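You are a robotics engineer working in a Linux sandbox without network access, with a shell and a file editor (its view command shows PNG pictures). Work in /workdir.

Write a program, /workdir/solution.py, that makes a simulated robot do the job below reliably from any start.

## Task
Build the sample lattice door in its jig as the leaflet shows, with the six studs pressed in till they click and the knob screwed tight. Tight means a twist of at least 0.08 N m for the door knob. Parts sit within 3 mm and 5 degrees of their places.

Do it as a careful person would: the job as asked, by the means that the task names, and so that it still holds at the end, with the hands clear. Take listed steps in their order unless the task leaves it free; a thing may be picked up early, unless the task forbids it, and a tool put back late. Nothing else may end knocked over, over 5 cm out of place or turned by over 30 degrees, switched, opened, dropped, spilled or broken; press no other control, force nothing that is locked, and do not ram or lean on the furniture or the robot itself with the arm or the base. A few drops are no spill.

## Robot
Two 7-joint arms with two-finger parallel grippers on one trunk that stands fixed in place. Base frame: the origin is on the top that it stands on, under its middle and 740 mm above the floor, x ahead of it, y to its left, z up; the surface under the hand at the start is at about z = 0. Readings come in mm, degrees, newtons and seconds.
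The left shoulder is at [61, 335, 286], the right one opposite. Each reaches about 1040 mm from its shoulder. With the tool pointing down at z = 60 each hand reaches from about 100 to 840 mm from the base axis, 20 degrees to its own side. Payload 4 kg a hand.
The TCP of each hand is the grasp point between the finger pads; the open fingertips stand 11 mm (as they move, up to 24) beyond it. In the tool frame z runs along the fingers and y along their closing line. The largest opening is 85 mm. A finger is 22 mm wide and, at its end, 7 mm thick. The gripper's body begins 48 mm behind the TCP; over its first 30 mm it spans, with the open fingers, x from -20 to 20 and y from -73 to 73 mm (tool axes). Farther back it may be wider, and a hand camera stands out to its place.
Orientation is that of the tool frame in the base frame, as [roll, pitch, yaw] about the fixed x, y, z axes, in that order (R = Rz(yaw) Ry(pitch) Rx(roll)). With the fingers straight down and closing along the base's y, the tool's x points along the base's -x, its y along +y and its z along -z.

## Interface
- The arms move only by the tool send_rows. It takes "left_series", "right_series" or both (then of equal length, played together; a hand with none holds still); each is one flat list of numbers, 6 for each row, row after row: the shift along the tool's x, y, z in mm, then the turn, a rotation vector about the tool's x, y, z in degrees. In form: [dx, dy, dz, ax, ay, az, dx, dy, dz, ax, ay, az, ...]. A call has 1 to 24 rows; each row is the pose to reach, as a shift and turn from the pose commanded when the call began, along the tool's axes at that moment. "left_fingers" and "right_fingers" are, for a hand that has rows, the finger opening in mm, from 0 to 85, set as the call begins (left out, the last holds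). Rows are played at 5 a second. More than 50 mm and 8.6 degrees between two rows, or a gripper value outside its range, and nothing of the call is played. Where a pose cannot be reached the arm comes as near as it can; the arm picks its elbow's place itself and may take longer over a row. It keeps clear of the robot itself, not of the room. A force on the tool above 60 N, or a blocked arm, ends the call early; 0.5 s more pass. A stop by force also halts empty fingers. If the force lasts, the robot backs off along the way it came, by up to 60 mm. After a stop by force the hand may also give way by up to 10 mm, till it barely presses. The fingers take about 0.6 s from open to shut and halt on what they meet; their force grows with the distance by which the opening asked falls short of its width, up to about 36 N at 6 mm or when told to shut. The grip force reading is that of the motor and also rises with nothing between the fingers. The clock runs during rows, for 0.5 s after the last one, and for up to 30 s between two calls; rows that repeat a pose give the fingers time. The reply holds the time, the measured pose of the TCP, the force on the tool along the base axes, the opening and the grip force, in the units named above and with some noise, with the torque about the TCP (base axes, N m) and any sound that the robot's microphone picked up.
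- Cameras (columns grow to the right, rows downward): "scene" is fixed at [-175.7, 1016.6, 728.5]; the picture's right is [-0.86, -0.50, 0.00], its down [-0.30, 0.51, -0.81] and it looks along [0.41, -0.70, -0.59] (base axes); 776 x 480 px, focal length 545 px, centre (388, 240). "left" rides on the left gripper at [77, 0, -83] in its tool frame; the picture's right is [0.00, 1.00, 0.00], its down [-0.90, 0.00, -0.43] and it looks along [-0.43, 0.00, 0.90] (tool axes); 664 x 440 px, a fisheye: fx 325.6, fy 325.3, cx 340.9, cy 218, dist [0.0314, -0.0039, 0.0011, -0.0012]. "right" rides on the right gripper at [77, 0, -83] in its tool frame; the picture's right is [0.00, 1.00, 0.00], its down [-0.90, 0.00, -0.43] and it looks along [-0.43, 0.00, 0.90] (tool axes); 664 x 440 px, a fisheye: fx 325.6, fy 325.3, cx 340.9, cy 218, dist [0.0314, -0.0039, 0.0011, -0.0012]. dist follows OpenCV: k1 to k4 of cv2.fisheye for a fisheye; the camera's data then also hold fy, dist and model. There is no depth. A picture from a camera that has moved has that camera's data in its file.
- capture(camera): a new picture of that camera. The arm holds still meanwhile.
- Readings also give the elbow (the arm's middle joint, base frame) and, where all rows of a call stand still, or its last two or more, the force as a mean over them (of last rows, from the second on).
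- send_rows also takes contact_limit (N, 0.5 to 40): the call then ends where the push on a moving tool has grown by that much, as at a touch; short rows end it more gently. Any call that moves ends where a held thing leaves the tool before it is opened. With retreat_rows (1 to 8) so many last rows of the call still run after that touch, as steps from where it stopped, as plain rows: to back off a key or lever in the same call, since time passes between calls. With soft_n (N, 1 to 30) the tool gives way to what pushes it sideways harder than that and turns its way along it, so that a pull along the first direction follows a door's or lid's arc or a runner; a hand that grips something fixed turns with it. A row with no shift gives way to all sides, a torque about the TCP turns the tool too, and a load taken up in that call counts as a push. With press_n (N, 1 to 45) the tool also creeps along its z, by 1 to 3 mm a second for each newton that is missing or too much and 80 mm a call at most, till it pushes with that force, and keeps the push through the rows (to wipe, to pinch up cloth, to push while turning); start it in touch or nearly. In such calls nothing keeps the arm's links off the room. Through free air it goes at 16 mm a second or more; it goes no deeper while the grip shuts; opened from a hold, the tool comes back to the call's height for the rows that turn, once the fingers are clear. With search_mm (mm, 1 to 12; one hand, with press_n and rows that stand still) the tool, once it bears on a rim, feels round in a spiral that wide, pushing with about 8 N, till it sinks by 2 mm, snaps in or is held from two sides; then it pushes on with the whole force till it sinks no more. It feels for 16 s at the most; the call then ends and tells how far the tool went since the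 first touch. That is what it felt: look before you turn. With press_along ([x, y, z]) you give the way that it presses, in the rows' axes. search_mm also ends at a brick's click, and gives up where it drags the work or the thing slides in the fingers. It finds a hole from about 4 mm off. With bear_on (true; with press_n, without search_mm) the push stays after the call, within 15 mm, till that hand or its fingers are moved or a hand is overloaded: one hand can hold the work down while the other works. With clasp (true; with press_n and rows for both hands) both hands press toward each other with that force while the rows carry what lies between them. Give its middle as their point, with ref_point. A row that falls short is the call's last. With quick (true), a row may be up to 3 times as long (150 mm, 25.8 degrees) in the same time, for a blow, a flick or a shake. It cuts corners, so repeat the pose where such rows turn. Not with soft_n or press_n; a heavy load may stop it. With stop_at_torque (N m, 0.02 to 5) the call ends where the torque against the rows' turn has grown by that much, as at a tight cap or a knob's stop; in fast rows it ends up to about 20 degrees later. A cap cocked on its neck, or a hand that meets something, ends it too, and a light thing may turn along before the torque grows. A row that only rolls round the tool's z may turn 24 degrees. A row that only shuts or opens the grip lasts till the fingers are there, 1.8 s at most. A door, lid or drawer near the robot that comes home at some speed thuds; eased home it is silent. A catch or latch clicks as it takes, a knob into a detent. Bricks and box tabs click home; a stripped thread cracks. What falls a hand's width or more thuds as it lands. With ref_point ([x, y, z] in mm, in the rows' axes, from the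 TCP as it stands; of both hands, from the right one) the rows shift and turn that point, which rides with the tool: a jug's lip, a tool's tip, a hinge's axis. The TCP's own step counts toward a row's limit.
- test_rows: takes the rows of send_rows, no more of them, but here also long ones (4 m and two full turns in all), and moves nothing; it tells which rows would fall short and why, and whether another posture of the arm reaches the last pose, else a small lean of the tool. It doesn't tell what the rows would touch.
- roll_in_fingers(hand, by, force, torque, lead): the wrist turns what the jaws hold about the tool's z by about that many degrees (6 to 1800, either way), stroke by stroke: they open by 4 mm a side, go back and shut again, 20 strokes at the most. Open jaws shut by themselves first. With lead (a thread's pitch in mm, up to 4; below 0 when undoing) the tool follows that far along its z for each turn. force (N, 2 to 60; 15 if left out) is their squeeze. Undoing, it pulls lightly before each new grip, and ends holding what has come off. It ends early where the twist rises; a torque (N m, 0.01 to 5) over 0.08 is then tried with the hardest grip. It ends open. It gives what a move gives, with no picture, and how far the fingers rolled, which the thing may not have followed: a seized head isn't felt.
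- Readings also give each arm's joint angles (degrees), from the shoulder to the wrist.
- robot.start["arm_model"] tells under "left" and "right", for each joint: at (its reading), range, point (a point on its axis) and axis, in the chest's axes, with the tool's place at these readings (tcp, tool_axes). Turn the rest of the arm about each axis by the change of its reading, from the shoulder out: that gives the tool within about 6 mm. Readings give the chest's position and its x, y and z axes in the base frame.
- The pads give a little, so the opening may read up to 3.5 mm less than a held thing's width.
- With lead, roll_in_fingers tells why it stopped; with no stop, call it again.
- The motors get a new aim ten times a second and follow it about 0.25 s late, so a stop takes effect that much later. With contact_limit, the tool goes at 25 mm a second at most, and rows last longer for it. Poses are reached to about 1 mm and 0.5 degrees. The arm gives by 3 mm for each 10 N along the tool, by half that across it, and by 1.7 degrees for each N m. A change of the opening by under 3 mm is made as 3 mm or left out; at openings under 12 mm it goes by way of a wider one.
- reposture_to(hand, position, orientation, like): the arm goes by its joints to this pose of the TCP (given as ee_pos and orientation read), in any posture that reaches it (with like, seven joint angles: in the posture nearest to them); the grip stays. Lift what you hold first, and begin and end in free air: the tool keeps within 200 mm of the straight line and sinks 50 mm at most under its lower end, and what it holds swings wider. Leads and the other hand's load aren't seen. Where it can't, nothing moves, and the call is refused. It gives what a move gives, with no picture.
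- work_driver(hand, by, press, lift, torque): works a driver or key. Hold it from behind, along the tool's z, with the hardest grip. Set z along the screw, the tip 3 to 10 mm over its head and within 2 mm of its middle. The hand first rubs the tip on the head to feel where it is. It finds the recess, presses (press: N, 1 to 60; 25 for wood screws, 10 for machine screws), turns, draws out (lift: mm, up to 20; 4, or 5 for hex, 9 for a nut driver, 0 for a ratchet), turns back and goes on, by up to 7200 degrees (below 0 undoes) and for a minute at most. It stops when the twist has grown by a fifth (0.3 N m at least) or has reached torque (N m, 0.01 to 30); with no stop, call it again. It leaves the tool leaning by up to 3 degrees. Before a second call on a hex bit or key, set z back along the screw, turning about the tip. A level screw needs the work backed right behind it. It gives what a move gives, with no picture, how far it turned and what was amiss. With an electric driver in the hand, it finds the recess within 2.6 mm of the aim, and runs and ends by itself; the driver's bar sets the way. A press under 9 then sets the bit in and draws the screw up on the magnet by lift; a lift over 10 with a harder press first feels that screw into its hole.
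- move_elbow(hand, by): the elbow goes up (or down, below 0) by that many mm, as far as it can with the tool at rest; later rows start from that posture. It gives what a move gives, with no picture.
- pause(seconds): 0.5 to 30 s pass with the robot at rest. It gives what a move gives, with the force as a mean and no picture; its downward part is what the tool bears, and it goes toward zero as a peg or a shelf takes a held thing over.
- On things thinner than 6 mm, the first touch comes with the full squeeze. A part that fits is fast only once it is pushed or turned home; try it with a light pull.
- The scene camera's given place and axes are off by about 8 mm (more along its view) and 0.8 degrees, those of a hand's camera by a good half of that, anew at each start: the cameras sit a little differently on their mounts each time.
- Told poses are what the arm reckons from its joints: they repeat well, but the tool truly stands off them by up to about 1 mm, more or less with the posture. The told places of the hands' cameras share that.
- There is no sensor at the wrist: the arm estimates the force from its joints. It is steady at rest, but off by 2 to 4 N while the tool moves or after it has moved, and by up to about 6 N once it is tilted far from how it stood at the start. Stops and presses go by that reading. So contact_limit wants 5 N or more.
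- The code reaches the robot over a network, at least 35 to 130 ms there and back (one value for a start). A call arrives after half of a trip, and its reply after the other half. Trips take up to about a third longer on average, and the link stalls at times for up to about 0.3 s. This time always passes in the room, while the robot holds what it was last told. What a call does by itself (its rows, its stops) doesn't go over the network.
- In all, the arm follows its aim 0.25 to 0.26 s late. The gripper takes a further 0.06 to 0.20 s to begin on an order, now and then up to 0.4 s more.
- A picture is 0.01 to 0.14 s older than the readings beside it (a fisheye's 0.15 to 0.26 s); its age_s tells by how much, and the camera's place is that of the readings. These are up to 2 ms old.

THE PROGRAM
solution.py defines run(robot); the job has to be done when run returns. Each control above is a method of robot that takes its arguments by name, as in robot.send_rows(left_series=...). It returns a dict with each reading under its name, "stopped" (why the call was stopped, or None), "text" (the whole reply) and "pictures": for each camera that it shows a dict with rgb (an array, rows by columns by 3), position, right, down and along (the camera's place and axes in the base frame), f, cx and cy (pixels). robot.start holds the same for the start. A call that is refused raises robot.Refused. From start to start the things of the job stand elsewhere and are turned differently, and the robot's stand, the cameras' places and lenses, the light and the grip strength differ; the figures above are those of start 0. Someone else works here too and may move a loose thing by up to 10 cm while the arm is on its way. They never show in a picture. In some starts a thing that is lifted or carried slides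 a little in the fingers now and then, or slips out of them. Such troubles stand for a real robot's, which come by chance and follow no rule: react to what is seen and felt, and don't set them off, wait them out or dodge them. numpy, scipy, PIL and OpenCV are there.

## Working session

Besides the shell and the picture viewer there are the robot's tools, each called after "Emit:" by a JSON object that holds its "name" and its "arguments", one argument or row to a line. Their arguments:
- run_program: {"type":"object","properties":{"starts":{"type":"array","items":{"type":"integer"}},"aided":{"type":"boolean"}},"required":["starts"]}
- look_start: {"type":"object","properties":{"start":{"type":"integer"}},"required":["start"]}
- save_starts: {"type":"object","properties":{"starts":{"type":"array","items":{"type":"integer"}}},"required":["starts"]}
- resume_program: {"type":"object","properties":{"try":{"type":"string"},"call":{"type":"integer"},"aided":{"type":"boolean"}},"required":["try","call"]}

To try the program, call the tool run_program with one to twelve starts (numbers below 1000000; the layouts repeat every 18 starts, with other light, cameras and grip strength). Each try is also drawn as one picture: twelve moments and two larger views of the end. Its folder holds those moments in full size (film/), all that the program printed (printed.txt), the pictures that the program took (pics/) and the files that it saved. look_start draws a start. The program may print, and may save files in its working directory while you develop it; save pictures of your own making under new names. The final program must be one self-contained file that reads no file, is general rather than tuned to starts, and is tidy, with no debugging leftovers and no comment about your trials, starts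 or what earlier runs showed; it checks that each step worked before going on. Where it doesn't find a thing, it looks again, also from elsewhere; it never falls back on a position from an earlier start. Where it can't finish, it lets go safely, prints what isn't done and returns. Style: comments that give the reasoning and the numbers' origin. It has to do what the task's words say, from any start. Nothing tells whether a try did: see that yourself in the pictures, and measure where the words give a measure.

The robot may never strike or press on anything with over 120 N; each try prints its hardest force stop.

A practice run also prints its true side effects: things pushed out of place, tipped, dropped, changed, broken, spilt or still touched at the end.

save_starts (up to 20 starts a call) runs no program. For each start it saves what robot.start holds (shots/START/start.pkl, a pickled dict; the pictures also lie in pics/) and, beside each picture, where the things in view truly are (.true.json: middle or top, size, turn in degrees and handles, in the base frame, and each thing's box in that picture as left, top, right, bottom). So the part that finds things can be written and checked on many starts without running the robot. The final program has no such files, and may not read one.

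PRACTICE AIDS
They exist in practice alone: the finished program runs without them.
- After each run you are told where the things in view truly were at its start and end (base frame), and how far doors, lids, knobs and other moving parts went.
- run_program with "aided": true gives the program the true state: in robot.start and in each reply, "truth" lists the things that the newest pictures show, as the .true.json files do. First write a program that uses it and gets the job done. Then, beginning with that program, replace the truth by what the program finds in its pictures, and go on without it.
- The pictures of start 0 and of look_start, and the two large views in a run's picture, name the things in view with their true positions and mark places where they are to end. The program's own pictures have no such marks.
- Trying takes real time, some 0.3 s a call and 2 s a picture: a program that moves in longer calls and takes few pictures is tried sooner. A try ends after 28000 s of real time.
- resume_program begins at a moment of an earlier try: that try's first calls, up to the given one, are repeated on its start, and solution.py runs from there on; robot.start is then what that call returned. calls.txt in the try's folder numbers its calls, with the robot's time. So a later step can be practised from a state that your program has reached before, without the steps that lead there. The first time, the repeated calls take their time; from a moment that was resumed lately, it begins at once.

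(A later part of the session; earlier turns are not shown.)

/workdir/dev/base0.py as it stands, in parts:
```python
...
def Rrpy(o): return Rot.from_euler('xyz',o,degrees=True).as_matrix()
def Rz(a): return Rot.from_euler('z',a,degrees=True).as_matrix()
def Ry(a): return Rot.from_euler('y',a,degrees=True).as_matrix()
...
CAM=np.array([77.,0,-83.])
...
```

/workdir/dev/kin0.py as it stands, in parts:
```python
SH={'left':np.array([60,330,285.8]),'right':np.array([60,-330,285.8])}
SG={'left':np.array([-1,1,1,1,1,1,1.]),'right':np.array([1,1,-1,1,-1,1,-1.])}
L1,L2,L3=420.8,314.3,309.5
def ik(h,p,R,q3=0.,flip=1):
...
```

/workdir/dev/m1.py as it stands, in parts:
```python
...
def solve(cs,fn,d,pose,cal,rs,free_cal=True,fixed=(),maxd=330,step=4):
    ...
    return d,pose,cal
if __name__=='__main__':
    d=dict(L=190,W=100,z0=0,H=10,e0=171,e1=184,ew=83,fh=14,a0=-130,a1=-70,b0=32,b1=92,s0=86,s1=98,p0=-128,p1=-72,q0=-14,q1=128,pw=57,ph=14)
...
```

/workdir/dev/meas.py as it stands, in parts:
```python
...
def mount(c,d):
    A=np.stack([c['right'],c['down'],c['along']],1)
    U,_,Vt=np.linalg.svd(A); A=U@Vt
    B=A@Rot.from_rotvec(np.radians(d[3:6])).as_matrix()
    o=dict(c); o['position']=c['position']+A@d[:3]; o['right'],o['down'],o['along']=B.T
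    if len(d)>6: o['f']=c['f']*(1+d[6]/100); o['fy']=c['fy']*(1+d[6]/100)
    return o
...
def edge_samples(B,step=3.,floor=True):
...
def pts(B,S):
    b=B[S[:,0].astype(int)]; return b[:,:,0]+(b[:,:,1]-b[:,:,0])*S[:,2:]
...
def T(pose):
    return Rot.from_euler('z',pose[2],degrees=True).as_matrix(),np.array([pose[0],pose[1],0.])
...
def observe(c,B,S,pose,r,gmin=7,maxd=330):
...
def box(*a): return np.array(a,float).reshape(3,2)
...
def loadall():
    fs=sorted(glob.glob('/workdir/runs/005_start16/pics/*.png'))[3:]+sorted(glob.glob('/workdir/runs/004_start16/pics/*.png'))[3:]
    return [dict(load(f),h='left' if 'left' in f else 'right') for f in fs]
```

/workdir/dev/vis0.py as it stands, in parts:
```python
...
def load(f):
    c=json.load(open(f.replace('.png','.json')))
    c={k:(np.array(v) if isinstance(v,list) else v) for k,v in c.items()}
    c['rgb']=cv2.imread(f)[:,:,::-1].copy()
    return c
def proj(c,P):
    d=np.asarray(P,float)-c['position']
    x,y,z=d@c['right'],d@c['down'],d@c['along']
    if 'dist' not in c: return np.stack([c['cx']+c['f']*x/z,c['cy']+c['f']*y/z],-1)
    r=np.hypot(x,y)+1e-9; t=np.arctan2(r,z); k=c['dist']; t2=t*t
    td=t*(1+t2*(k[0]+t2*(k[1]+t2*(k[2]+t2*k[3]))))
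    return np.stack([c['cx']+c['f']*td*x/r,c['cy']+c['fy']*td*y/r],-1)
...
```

View /workdir/pics/a.png

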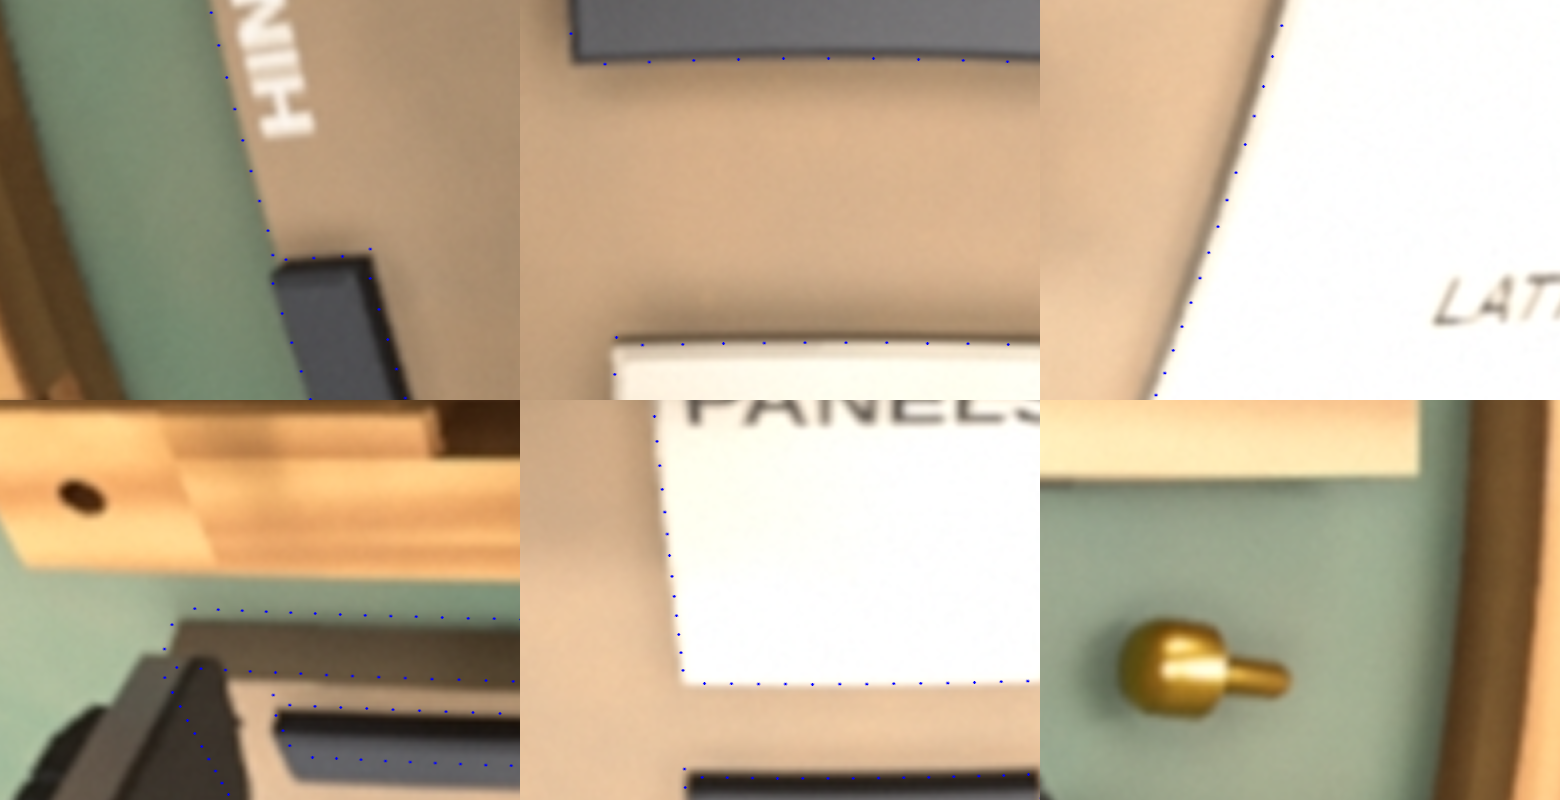

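```bash
cd /workdir/dev; cat > m3.py <<'E'
from meas import *
import pickle
cs=loadall()
def cut(a,b,gaps):
    e=[a]+[v for c,w in gaps for v in (c-w/2,c+w/2)]+[b]; return list(zip(e[::2],e[1::2]))
def stile(d,s):
    B=[box(-170,170,-14,14,0,d['lap'])]
    a,b=d['mid']-d['lw']/2,d['mid']+d['lw']/2; e=d['end']
    B.append(box(-e,a,-14,14,1,20)); B.append(box(b,e,-14,14,1,d['pz'])); B.append(box(b,e,*sorted((-s*14,s*d['py'])),1,20))
    for x0,x1 in cut(b,e,[(d['c']+k*d['pitch'],d['pw_']) for k in (-1,0,1)]): B.append(box(x0,x1,-14,14,1,20))
    return np.array(B)
def rail(d,lo,hi):
    e=d['sh']; B=[box(-14,14,-e,e,0,d['pz']),box(-d['ry'] if lo=='b' else -d['my'] if lo else -14,d['my'] if hi else 14,-e,e,1,20)]
    for s in (-1,1): B.append(box(-14,14,*sorted((s*e,s*85)),d['lap'],20))
    for s,k in ((-1,lo),(1,hi)):
        g=[] if not k else [(0,d['mw'])] if k=='m' else [(-d['by'],d['pw_']),(d['by'],d['pw_'])]
        for y0,y1 in cut(-e,e,g): B.append(box(*sorted((0,s*14)),y0,y1,1,20))
        if k=='m': B.append(box(*sorted((0,s*19)),-d['le'],d['le'],0,d['lz']))
    if hi=='b': B[1][0,1]=d['ry']
    return np.array(B)
def lbar(d):
    B=[box(-d['ll'],d['ll'],-5,5,0,d['nz'])]
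    for a,b in cut(-d['ll'],d['ll'],[(k*d['pitch'],d['nw']) for k in (-1,0,1)]): B.append(box(a,b,-5,5,1,12))
    return np.array(B)
def sbar(d):
    B=[box(-5,5,-d['sl'],d['sl'],d['sz'],12)]
    for a,b in cut(-d['sl'],d['sl'],[(k*d['by'],d['sw']) for k in (-1,1)]): B.append(box(-5,5,a,b,0,11))
    return np.array(B)
def panel(d): return np.array([box(-d['PL'],d['PL'],-d['PW'],d['PW'],0,d['Ph']),box(-d['FL'],d['FL'],-d['FW'],d['FW'],1,d['Fh'])])
def rack(d): return np.array([box(-d['RL'],d['RL'],-d['RW'],d['RW'],0,d['RH'])])
def munt(d): return np.array([box(-d['ML'],d['ML'],-8,8,0,12)])
d,pose,cal=pickle.load(open('jig2.pk','rb'))
d.update(fh=17,e1=184,s1=98,H=12,lap=10,mid=-44,lw=29,end=141.5,pz=8,py=6,c=56,pitch=43,pw_=11.5,sh=56.5,ry=6,my=7,mw=17,by=19,le=56,lz=8,ll=93,nz=6,nw=11,sl=63.5,sz=6,sw=11,PL=41,PW=24,Ph=4,FL=33,FW=16,Fh=17,RL=112,RW=16,RH=20,ML=48)
O={'jig':[jig,pose],'hs':[lambda d:stile(d,-1),[485,210,-90]],'ls':[lambda d:stile(d,1),[485,-152,-88]],
'kick':[lambda d:rail(d,'','m'),[445,506.5,86]],'lock':[lambda d:rail(d,'m','b'),[308,316.5,-84]],'head':[lambda d:rail(d,'b',''),[305,260,-90]],
'lb':[lbar,[369,-286,-90]],'sb1':[sbar,[252,-253,84]],'sb2':[sbar,[183,-215,-90]],'sb3':[sbar,[146,-86,-35]],'p1':[panel,[297,-349,4]],'p2':[panel,[337,-461,-71]],'rack':[rack,[432,358,-90]],'mu':[munt,[170,313,-100]]}
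for k in O: O[k][1]=np.array(O[k][1],float)
per=np.zeros((len(cs),3))
def cam(i,cal,per):
    c=mount(cs[i],cal[cs[i]['h']]); c['position']=c['position']+per[i]; return c
from scipy.sparse import lil_matrix
def step(r,fd,fper):
    global d,cal,per
    keys=[k for k in d if k!='z0']; names=list(O); obs=[]
    for n in names:
        B=O[n][0](d); S=edge_samples(B,5 if n=='jig' else 2.5)
        for i in range(len(cs)):
            o=observe(cam(i,cal,per),B,S,O[n][1],r,maxd=300 if n=='jig' else 230)
            if o is not None and len(o[0])>5: obs.append((n,i,o))
    x0=np.r_[cal['left'],cal['right'],np.concatenate([O[n][1] for n in names]),[d[k] for k in keys]]
    def un(x): return {'left':x[:6],'right':x[6:12]},dict(zip(names,x[12:12+3*len(names)].reshape(-1,3))),{**d,**dict(zip(keys,x[12+3*len(names):]))}
    def res(x,per):
        ca,ps,dd=un(x); Bs={n:O[n][0](dd) for n in names}; C=[cam(i,ca,per) for i in range(len(cs))]; Ts={n:T(ps[n]) for n in names}
        return np.concatenate([((proj(C[i],pts(Bs[n],S)@Ts[n][0].T+Ts[n][1])-q)*nn).sum(1) for n,i,(S,q,nn,g) in obs])
    e=res(x0,per); idx=np.concatenate([np.full(len(o[0]),i) for n,i,o in obs])
    J=np.stack([(res(x0+.01*v,per)-e)/.01 for v in np.eye(len(x0))],1)
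    Jp=np.zeros((len(e),per.size))
    for a in range(3): Jp[np.arange(len(e)),idx*3+a]=(res(x0,per+.01*np.eye(3)[a])-e)/.01
    J=np.hstack([J,Jp]); lam=np.r_[np.full(len(x0)-len(keys),.5),np.full(len(keys),2 if fd else 1e6),np.full(per.size,40 if fper else 1e6)]
    pr=np.r_[np.zeros(len(x0)),per.ravel()]; dx=np.zeros(J.shape[1])
    for it in range(8):
        w=1/(1+((e+J@dx)/max(.5,r/4))**2); dx=-np.linalg.solve((J.T*w)@J+np.diag(lam),J.T@(w*e)+lam*pr)
    cal,ps,d=un(x0+dx[:len(x0)]); per=per+dx[len(x0):].reshape(-1,3)
    for n in names: O[n][1]=ps[n]
    print(r,len(e),np.median(np.abs(e+J@dx)).round(2))
if __name__=='__main__':
    for r,fd,fp in ((8,0,0),(6,0,0),(5,1,0),(4,1,1),(4,1,1),(3,1,1),(3,1,1),(2.5,1,1),(2.5,1,1),(2,1,1)): step(r,fd,fp)
    print(cal,{k:round(float(v),2) for k,v in d.items()},{n:O[n][1] for n in O})
    print(np.c_[np.arange(len(cs)),per].round(1).tolist())
    pickle.dump((d,cal,per,{n:O[n][1] for n in O}),open('all.pk','wb'))
E
time python3 m3.py
```

```text
8 27102 0.93
6 27215 0.83
5 27172 0.69
4 27273 0.41
4 27238 0.39
3 27300 0.37
3 27341 0.37
2.5 27212 0.36
2.5 27279 0.36
2 27019 0.35
{'left': array([ 2.74,  0.13, -2.29,  0.15,  0.12, -0.37]), 'right': array([-0.88,  1.  ,  0.98,  0.01, -0.05,  0.21])} {'L': 189.94, 'W': 99.84, 'z0': 0.0, 'H': 11.43, 'e0': 169.63, 'e1': 185.26, 'ew': 82.56, 'fh': 13.82, 'a0': -130.65, 'a1': -69.39, 'b0': 29.49, 'b1': 90.47, 's0': 84.84, 's1': 99.46, 'p0': -128.13, 'p1': -72.96, 'q0': -15.04, 'q1': 126.18, 'pw': 56.73, 'ph': 15.67, 'lap': 9.97, 'mid': -44.78, 'lw': 28.87, 'end': 141.75, 'pz': 9.81, 'py': 7.22, 'c': 55.43, 'pitch': 43.22, 'pw_': 10.61, 'sh': 56.81, 'ry': 7.31, 'my': 7.16, 'mw': 16.24, 'by': 19.93, 'le': 56.85, 'lz': 9.76, 'll': 92.97, 'nz': 5.54, 'nw': 11.35, 'sl': 63.68, 'sz': 5.56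, 'sw': 10.9, 'PL': 41.01, 'PW': 24.09, 'Ph': 6.0, 'FL': 31.79, 'FW': 14.84, 'Fh': 16.66, 'RL': 111.03, 'RW': 16.04, 'RH': 19.92, 'ML': 47.6} {'jig': array([325.55,  19.9 , -89.96]), 'hs': array([485.8 , 210.  , -89.99]), 'ls': array([ 486.31, -151.79,  -88.02]), 'kick': array([444.96, 506.22,  86.39]), 'lock': array([308.51, 316.19, -84.32]), 'head': array([305.32, 259.87, -89.95]), 'lb': array([ 370.16, -286.04,  -90.05]), 'sb1': array([ 252.34, -253.87,   84.38]), 'sb2': array([ 183.16, -215.58,  -89.85]), 'sb3': array([146.15, -86.39, -35.05]), 'p1': array([ 297.64, -349.38,    4.31]), 'p2': array([ 336.88, -461.88,  -70.67]), 'rack': array([428.64, 358.12, -89.99]), 'mu': array([170.9 , 311.84, -99.79])}
[[0.0, -0.1, -0.4, 0.1], [1.0, 0.0, -0.0, 0.0], [2.0, -0.1, 0.1, 0.0], [3.0, 0.1, -0.2, 0.0], [4.0, -0.0, -0.0, -0.0], [5.0, 0.0, -0.1, -0.2], [6.0, -0.2, -0.3, 0.1], [7.0, 0.3, -0.3, 0.1], [8.0, 0.5, -0.3, 0.1], [9.0, 0.6, 0.2, -0.3], [10.0, -0.2, 0.0, -0.5], [11.0, -0.8, 0.1, -0.3], [12.0, -0.3, -0.1, -0.3], [13.0, -0.2, 0.4, -0.5], [14.0, 0.1, -0.5, 0.3], [15.0, -0.0, -0.1, 0.1], [16.0, -0.2, 0.4, 0.3], [17.0, -0.2, -0.1, 0.1], [18.0, -0.1, 0.6, 0.1], [19.0, 0.2, 0.0, -0.2], [20.0, -0.1, 0.2, -0.0], [21.0, 0.0, 0.3, 0.1], [22.0, 0.3, 0.1, 0.1], [23.0, -0.2, 0.2, 0.1], [24.0, -0.2, 0.0, -0.0], [25.0, -1.0, -0.3, -0.8], [26.0, 0.2, -0.1, 0.2], [27.0, 0.2, 0.0, 0.4], [28.0, 0.3, 0.2, 0.1], [29.0, -0.0, -0.1, -0.0], [30.0, -0.1, -0.3, 0.2], [31.0, -0.3, -0.5, -0.6], [32.0, -0.6, -0.3, -0.2], [33.0, -0.5, -0.2, -0.4], [34.0, 0.0, 0.0, 0.0], [35.0, 0.1, 0.2, -0.2], [36.0, -0.6, -0.3, -0.6], [37.0, -0.3, -0.4, 0.4], [38.0, 0.3, 0.1, -0.0], [39.0, 0.2, -0.0, -0.3], [40.0, 0.5, 0.9, 0.6], [41.0, -0.2, 0.5, 0.8], [42.0, 0.2, -0.5, 0.0], [43.0, -0.2, -0.6, -0.1], [44.0, -0.6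, 0.1, 0.1], [45.0, 0.3, 0.2, -0.2], [46.0, -0.1, 0.6, 0.2], [47.0, 0.5, -0.3, -0.4], [48.0, 0.6, -0.3, -0.1], [49.0, 0.2, -0.5, -0.2], [50.0, -0.1, 0.1, 0.4], [51.0, 0.9, 0.3, 0.1], [52.0, 0.3, 0.8, 0.3], [53.0, 0.7, -0.0, -0.8], [54.0, -0.2, 1.0, 0.2], [55.0, -0.1, -0.0, 0.0], [56.0, 0.1, -0.5, -0.3]]
real	0m46.700s
user	0m54.022s
sys	0m2.629s
```

```bash
cd /workdir; cat > dev/base1.py <<'E'
class Bot1:
    def __init__(s,robot):
        s.r=robot; s.last=robot.start
        s.cmd={h:s.pose(h) for h in ('left','right')}
    def pose(s,h): return np.array(s.last[h+'_ee_pos'],float),Rrpy(s.last[h+'_orientation'])
    def show(s,h,tag=''):
        p,R=s.pose(h); c,C=s.cmd[h]; L=s.last
        print(tag,L['clock'],p,'err',(p-c).round(1),np.degrees(Rot.from_matrix(R@C.T).as_rotvec()).round(2),'F',L[h+'_force'],'w',L[h+'_grip_width'],L[h+'_grasp_force'],L['stopped'] or '',extra(L))
    def send(s,h,pts,fingers=None,**kw):
        while pts:
            ch,pts=pts[:24],pts[24:]
            p0,R0=s.cmd[h]; ser=[]
            for q,Q in ch: ser+=list(R0.T@(q-p0))+list(np.degrees(Rot.from_matrix(R0.T@Q).as_rotvec()))
            a={h+'_series':[float(v) for v in ser]}
            if fingers is not None: a[h+'_fingers']=float(fingers)
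            s.last=s.r.send_rows(**a,**kw); s.cmd[h]=ch[-1]
            if s.last['stopped'] or 'press_n' in kw or 'soft_n' in kw: s.cmd[h]=s.pose(h); break
        return s.last
    def go(s,h,p,R=None,fingers=None,step=48.,turn=8.4,hold=0,**kw):
        p0,R0=s.cmd[h]; R=R0 if R is None else R; p=np.array(p,float); rv=Rot.from_matrix(R0.T@R).as_rotvec()
        n=max(1,int(math.ceil(max(np.linalg.norm(p-p0)/step,np.degrees(np.linalg.norm(rv))/turn))))
        pts=[(p0+(p-p0)*i/n,R0@Rot.from_rotvec(rv*i/n).as_matrix()) for i in range(1,n+1)]
        return s.send(h,pts+pts[-1:]*hold,fingers,**kw)
    def arc(s,h,p,R,fingers=None,hold=1,flip=1):
        q0=np.array(s.last[h+'_joint angles']); q1=ik(h,p,R,flip=flip); q0=ik(h,*s.cmd[h],flip=1 if q0[5]>0 else -1) if abs(q0[6])<150 else q0
        for n in range(1,200):
            pts=[fk(h,q0+(q1-q0)*i/n) for i in range(1,n+1)]; pts[-1]=(np.array(p,float),R)
            prev=[s.cmd[h]]+pts[:-1]
            if all(np.linalg.norm(a[0]-b[0])<48 and Rot.from_matrix(a[1].T@b[1]).magnitude()<.147 for a,b in zip(prev,pts)): break
        return s.send(h,pts+pts[-1:]*hold,fingers)
    def grip(s,h,w): return s.send(h,[s.cmd[h]],w)
def extra(L):
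    t=[l for l in L['text'].split('\n') if not l.startswith(('clock','left_','right_','chest','left joints','right joints'))]
    return t or ''
def fk(h,q):
    q=q*SG[h]; R=Rz(q[0])@Ry(q[1]); p=SH[h]+L1*R[:,2]; R=R@Rz(q[2])@Ry(q[3]); p=p+L2*R[:,2]
    R=R@Rz(q[4])@Ry(q[5])@Rz(q[6]+180); return p+L3*R[:,2],R
def tool(yaw,tilt=0):
    # camera side toward yaw; tilt>0 raises the camera side
    c=Rz(yaw)@np.diag([1.,-1,-1]); return c@Ry(tilt)
E
cat > dev/ex4.py <<'E'
def run(robot):
    b=Bot1(robot); h='left'
    b.go('right',(400,-400,300))
    b.arc(h,(330,-30,100),tool(90),hold=0); b.show(h,'arc'); print(b.last['left_joint angles'])
    for i in range(2): b.last=robot.pause(seconds=.5); b.show(h,'pause')
    b.go(h,(330,-30,50),hold=1); b.show(h,'down')
    b.last=robot.pause(seconds=.5); b.show(h,'pause')
    b.go(h,(330.5,-30,50),hold=0); b.show(h,'+.5')
    b.go(h,(331,-30,50),hold=0); b.show(h,'+.5')
    b.go(h,(330,-30,50),hold=0); b.show(h,'-1')
    for w in (85,45,28,14,0):
        b.grip(h,w); b.show(h,'grip')
        robot.capture(camera=h)
        b.go(h,(330,-30,20),step=3,contact_limit=6); b.show(h,'touch')
        b.last=robot.pause(seconds=.5); b.show(h,'pause')
        b.go(h,(330,-30,48)); b.show(h,'up')
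    b.go(h,(330,-30,42))
    b.send(h,[b.cmd[h]]*5,press_n=15); b.show(h,'press')
    b.last=robot.pause(seconds=.5); b.show(h,'pause')
    b.go(h,(330,-30,60)); b.show(h,'up')
    b.go(h,(430,70,160),step=140,turn=25,quick=True); b.show(h,'quick')
    b.last=robot.pause(seconds=.5); b.show(h,'pause')
E
cat dev/base0.py dev/kin0.py dev/base1.py dev/ex4.py > solution.py
```

```text
(no output)
```

Emit:
{"name": "run_program", "arguments": {
  "starts": [16]
}}

```text
start 16: the program ran to its end; ended at 47 s after 41 calls; force stops 0; side effects: none; picture: runs/006_start16/film.png
truly, at the start (base frame, mm): hinge stile middle [487.0, 210.0, 11.0], turned -90.0 degrees; lock stile middle [485.0, -152.0, 16.0], turned -88.0 degrees; kick rail middle [445.0, 509.0, 10.0], turned 86.0 degrees; lock rail middle [308.0, 319.0, 10.0], turned -84.0 degrees; head rail middle [305.0, 260.0, 10.0], turned -90.0 degrees; muntin middle [170.0, 313.0, 6.0], turned -100.0 degrees; raised panel middle [297.0, -349.0, 9.0], turned 4.0 degrees; long lattice bar middle [369.0, -286.0, 6.0], turned -90.0 degrees; raised panel middle [337.0, -461.0, 9.0], turned -71.0 degrees; long lattice bar middle [503.0, -410.0, 6.0], turned -43.0 degrees; short lattice bar middle [146.0, -86.0, 6.0], turned -35.0 degrees; short lattice bar middle [183.0, -215.0, 6.0], turned -90.0 degrees; short lattice bar middle [252.0, -253.0, 6.0], turned 84.0 degrees; door stud middle [137.0, 228.0, 7.0], turned 39.0 degrees; door stud middle [304.0, 224.0, 7.0], turned 30.0 degrees; door stud middle [441.0, 151.0, 7.0], turned 156.0 degrees
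truly, at the end (base frame, mm): hinge stile middle [487.0, 210.0, 11.0], turned -90.0 degrees; lock stile middle [485.0, -152.0, 16.0], turned -88.0 degrees; kick rail middle [445.0, 509.0, 10.0], turned 86.0 degrees; lock rail middle [308.0, 319.0, 10.0], turned -84.0 degrees; head rail middle [305.0, 260.0, 10.0], turned -90.0 degrees; muntin middle [170.0, 313.0, 6.0], turned -100.0 degrees; raised panel middle [297.0, -349.0, 9.0], turned 4.0 degrees; long lattice bar middle [369.0, -286.0, 6.0], turned -90.0 degrees; raised panel middle [337.0, -461.0, 9.0], turned -71.0 degrees; long lattice bar middle [503.0, -410.0, 6.0], turned -43.0 degrees; short lattice bar middle [146.0, -86.0, 6.0], turned -35.0 degrees; short lattice bar middle [183.0, -215.0, 6.0], turned -90.0 degrees; short lattice bar middle [252.0, -253.0, 6.0], turned 84.0 degrees; door stud middle [137.0, 228.0, 7.0], turned 39.0 degrees; door stud middle [304.0, 224.0, 7.0], turned 30.0 degrees; door stud middle [441.0, 151.0, 7.0], turned 156.0 degrees
.0  
touch 29.5 [330.1 -29.9  40.6] err [0. 0. 0.] [0. 0. 0.] F [-1.1, 0.9, -0.8] w 28.5 0.1 stopped in row 5 (left hand): the force on the tool changed by as much as was asked; the commanded pose now lies on the row's line, as far along as the tool got ["stopped in row 5 (left hand): the force on the tool changed by as much as was asked; the commanded pose now lies on the row's line, as far along as the tool got"]
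pause 30.6 [330.1 -30.   40.6] err [ 0.  -0.1  0. ] [-0.  -0.1  0. ] F [-1.2, 0.9, -1.2] w 28.5 0.1  
up 31.3 [330.1 -29.7  48.1] err [0.1 0.3 0.1] [-0.  -0.1  0. ] F [-0.8, 0.8, -2.3] w 28.5 0.1  
grip 32.3 [330.  -29.7  48. ] err [0.  0.3 0. ] [-0.  -0.1  0. ] F [-0.9, 0.6, -2.2] w 14.3 0.0  
touch 33.8 [329.9 -29.6  41.2] err [0. 0. 0.] [0. 0. 0.] F [0.0, 0.5, 1.7] w 14.3 0.1 stopped in row 4 (left hand): the force on the tool changed by as much as was asked; the commanded pose now lies on the row's line, as far along as the tool got ["stopped in row 4 (left hand): the force on the tool changed by as much as was asked; the commanded pose now lies on the row's line, as far along as the tool got"]
pause 34.9 [329.9 -29.6  41.2] err [0. 0. 0.] [0. 0. 0.] F [0.1, 0.5, 1.3] w 14.3 0.0  
up 35.6 [330.1 -29.5  48.1] err [0.1 0.5 0.1] [-0.  -0.  -0.1] F [-0.4, 1.7, -0.5] w 14.3 0.1  
grip 36.8 [330.3 -29.4  48.2] err [0.3 0.6 0.2] [-0.  -0.  -0.1] F [-0.6, 1.9, -0.8] w 0.0 30.3  
touch 38.5 [330.3 -29.8  40.8] err [0. 0. 0.] [0. 0. 0.] F [-0.5, 1.6, 0.6] w 0.0 30.4 stopped in row 5 (left hand): the force on the tool changed by as much as was asked; the commanded pose now lies on the row's line, as far along as the tool got ["stopped in row 5 (left hand): the force on the tool changed by as much as was asked; the commanded pose now lies on the row's line, as far along as the tool got"]
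pause 39.5 [330.3 -29.9  40.9] err [ 0.  -0.1  0.1] [0. 0. 0.] F [-0.7, 1.7, 0.0] w 0.0 30.5  
up 40.3 [329.7 -30.4  47.9] err [-0.3 -0.4 -0.1] [-0.  -0.  -0.1] F [-0.2, 0.3, -1.2] w 0.0 30.0  
press 42.6 [330.2 -30.5  40.7] err [0. 0. 0.] [0. 0. 0.] F [-2.4, 4.0, 15.1] w 0.0 30.6  
pause 43.7 [330.2 -30.5  40.7] err [0. 0. 0.] [0. 0. 0.] F [-2.3, 4.0, 14.9] w 0.0 30.1  
up 44.4 [329.8 -29.4  53.3] err [-0.2  0.6 -6.7] [-0.1  0.  -0. ] F [-1.2, 0.1, -1.5] w 0.0 30.8  
quick 45.5 [429.6  70.3 153.3] err [-0.4  0.3 -6.7] [ 0.   0.1 -0. ] F [-1.6, -0.2, -1.3] w 0.0 30.7  
pause 46.6 [429.7  70.4 153.3] err [-0.3  0.4 -6.7] [ 0.1  0.1 -0. ] F [-1.0, 0.1, -0.9] w 0.0 30.4
```

```bash
cd /workdir; cat runs/006_start16/printed.txt | cut -c1-330 | head -28
```

```text
arc 10.1 [330.6 -29.4  99.8] err [ 0.6  0.6 -0.2] [0.3 0.1 0. ] F [-0.6, -0.4, -1.1] w 85.2 0.1  
[74.3, 36.3, 32.2, 103.3, -25.0, 48.0, -120.1]
pause 11.1 [330.5 -29.7 100.2] err [0.5 0.3 0.2] [ 0.2  0.2 -0.2] F [-0.5, -0.5, -0.6] w 85.2 0.0  
pause 12.2 [330.5 -29.6 100.1] err [0.5 0.4 0.1] [ 0.2  0.2 -0.2] F [-0.5, -0.4, -0.8] w 85.2 0.1  
down 13.4 [330.2 -29.7  49.7] err [ 0.2  0.3 -0.3] [-0.2 -0.1 -0.1] F [-0.5, 0.4, -1.3] w 85.2 0.1  
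pause 14.4 [330.1 -29.7  49.5] err [ 0.1  0.3 -0.5] [-0.2 -0.1 -0.1] F [-0.9, 0.3, -1.2] w 85.2 0.0  
+.5 15.2 [330.1 -29.8  49.6] err [-0.4  0.2 -0.4] [-0.2 -0.1 -0.1] F [-0.9, 0.3, -1.2] w 85.2 0.0  
+.5 16.0 [331.3 -30.2  49.6] err [ 0.3 -0.2 -0.4] [-0.2 -0.1 -0.1] F [-1.4, 0.1, -1.9] w 85.2 0.2  
-1 16.7 [330.  -29.9  49.3] err [ 0.   0.1 -0.7] [-0.2 -0.1 -0.1] F [-1.1, 0.1, -1.1] w 85.2 0.0  
grip 17.5 [330.1 -29.9  49.4] err [ 0.1  0.1 -0.6] [-0.2 -0.1 -0.1] F [-0.9, 0.1, -1.1] w 85.2 0.1  
touch 20.0 [330.  -29.3  27.9] err [0. 0. 0.] [0. 0. 0.] F [-0.1, -0.3, 0.5] w 85.2 0.3 stopped in row 9 (left hand): the force on the tool changed by as much as was asked; the commanded pose now lies on the row's line, as far along as the tool got ["stopped in row 9 (left hand): the force on the tool changed by as much as was a
pause 21.1 [329.8 -29.4  27.9] err [-0.2 -0.1  0. ] [-0.1  0.   0. ] F [-0.4, -0.3, 0.0] w 85.2 0.4  
up 21.8 [330.3 -30.1  47.9] err [ 0.3 -0.1 -0.1] [-0.1 -0.1  0. ] F [0.3, 0.2, -2.1] w 85.2 0.0  
grip 23.0 [330.  -30.2  47.6] err [ 0.  -0.2 -0.4] [-0.1 -0.1  0. ] F [-0.1, 0.3, -1.8] w 45.3 0.1  
touch 24.7 [329.9 -31.   38.8] err [0. 0. 0.] [0. 0. 0.] F [-0.3, -0.2, 0.8] w 45.3 0.1 stopped in row 5 (left hand): the force on the tool changed by as much as was asked; the commanded pose now lies on the row's line, as far along as the tool got ["stopped in row 5 (left hand): the force on the tool changed by as much as was a
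pause 25.7 [329.9 -31.   38.8] err [0. 0. 0.] [-0.  -0.1  0. ] F [-0.5, -0.1, 0.4] w 45.3 0.1  
up 26.6 [330.5 -29.6  48. ] err [0.5 0.4 0. ] [-0.  -0.1  0. ] F [0.0, -0.2, -1.7] w 45.3 0.1  
grip 27.8 [330.6 -29.7  48.1] err [0.6 0.3 0.1] [-0.  -0.1  0. ] F [0.1, -0.3, -1.6] w 28.5 0.0  
touch 29.5 [330.1 -29.9  40.6] err [0. 0. 0.] [0. 0. 0.] F [-1.1, 0.9, -0.8] w 28.5 0.1 stopped in row 5 (left hand): the force on the tool changed by as much as was asked; the commanded pose now lies on the row's line, as far along as the tool got ["stopped in row 5 (left hand): the force on the tool changed by as much as was a
pause 30.6 [330.1 -30.   40.6] err [ 0.  -0.1  0. ] [-0.  -0.1  0. ] F [-1.2, 0.9, -1.2] w 28.5 0.1  
up 31.3 [330.1 -29.7  48.1] err [0.1 0.3 0.1] [-0.  -0.1  0. ] F [-0.8, 0.8, -2.3] w 28.5 0.1  
grip 32.3 [330.  -29.7  48. ] err [0.  0.3 0. ] [-0.  -0.1  0. ] F [-0.9, 0.6, -2.2] w 14.3 0.0  
touch 33.8 [329.9 -29.6  41.2] err [0. 0. 0.] [0. 0. 0.] F [0.0, 0.5, 1.7] w 14.3 0.1 stopped in row 4 (left hand): the force on the tool changed by as much as was asked; the commanded pose now lies on the row's line, as far along as the tool got ["stopped in row 4 (left hand): the force on the tool changed by as much as was ask
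pause 34.9 [329.9 -29.6  41.2] err [0. 0. 0.] [0. 0. 0.] F [0.1, 0.5, 1.3] w 14.3 0.0  
up 35.6 [330.1 -29.5  48.1] err [0.1 0.5 0.1] [-0.  -0.  -0.1] F [-0.4, 1.7, -0.5] w 14.3 0.1  
grip 36.8 [330.3 -29.4  48.2] err [0.3 0.6 0.2] [-0.  -0.  -0.1] F [-0.6, 1.9, -0.8] w 0.0 30.3  
touch 38.5 [330.3 -29.8  40.8] err [0. 0. 0.] [0. 0. 0.] F [-0.5, 1.6, 0.6] w 0.0 30.4 stopped in row 5 (left hand): the force on the tool changed by as much as was asked; the commanded pose now lies on the row's line, as far along as the tool got ["stopped in row 5 (left hand): the force on the tool changed by as much as was as
pause 39.5 [330.3 -29.9  40.9] err [ 0.  -0.1  0.1] [0. 0. 0.] F [-0.7, 1.7, 0.0] w 0.0 30.5  
```

```bash
cd /workdir; cat > dev/ex5.py <<'E'
def both(b,goals,quick=False):
    paths={}
    for n in range(1,25):
        ok=True
        for h,(p,R) in goals.items():
            q0=np.array(b.last[h+'_joint angles']); q1=ik(h,p,R); off=b.cmd[h][0]-fk(h,q0)[0]
            pts=[fk(h,q0+(q1-q0)*i/n) for i in range(1,n+1)]; pts=[(a+off*(1-(i+1)/n),A) for i,(a,A) in enumerate(pts)]; pts[-1]=(p,R)
            k=2 if quick else 1
            ok&=all(np.linalg.norm(a[0]-c[0])<48*k and Rot.from_matrix(a[1].T@c[1]).magnitude()<.147*k for a,c in zip([b.cmd[h]]+pts[:-1],pts))
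            paths[h]=pts+pts[-1:]
        if ok: break
    a={}
    for h,pts in paths.items():
        p0,R0=b.cmd[h]; a[h+'_series']=[float(v) for q,Q in pts for v in list(R0.T@(q-p0))+list(np.degrees(Rot.from_matrix(R0.T@Q).as_rotvec()))]; b.cmd[h]=pts[-1]
    b.last=b.r.send_rows(**a,quick=quick)
    for h in goals: b.show(h); print(b.last[h+'_joint angles'])
def run(robot):
    b=Bot1(robot)
    both(b,{h:(np.array([*b.cmd[h][0][:2],340.]),b.cmd[h][1]) for h in SH} if 0 else {}) if 0 else None
    for h in SH: b.go(h,(*b.cmd[h][0][:2],340.))
    AZ=(-60,-15,30,70,110); tl=[25,-10]
    for i in range(5):
        for t in tl:
            g={}
            for h,az in (('left',AZ[i]),('right',-AZ[4-i])):
                R=tool(az,t); cam=SH[h]*[1,1,0]+Rz(az)@[400,0,430]; g[h]=(cam-R@CAM,R)
            both(b,g,quick=True)
            for h in g: robot.capture(camera=h)
        tl=tl[::-1]
E
cat dev/base0.py dev/kin0.py dev/base1.py dev/ex5.py > solution.py; python3 -c "
exec(open('/workdir/solution.py').read())
print(tool(0,25)@CAM, tool(0,25)[:,2]); 
for t in (25,-10):
  R=tool(0,t); p=np.array([460,330,430])-R@CAM; print(p,ik('left',p,R))"
```

```text
[ 34.70838388   0.         107.76515248] [ 0.42261826  0.         -0.90630779]
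[425.29161612 330.         322.23484752] [  0.          -8.72208544   0.         117.08137303   0.
  46.64071241   0.        ]
[369.75700427 330.         361.63186618] [ 0.          7.01459331  0.         89.74981258  0.         93.23559412
  0.        ]
```

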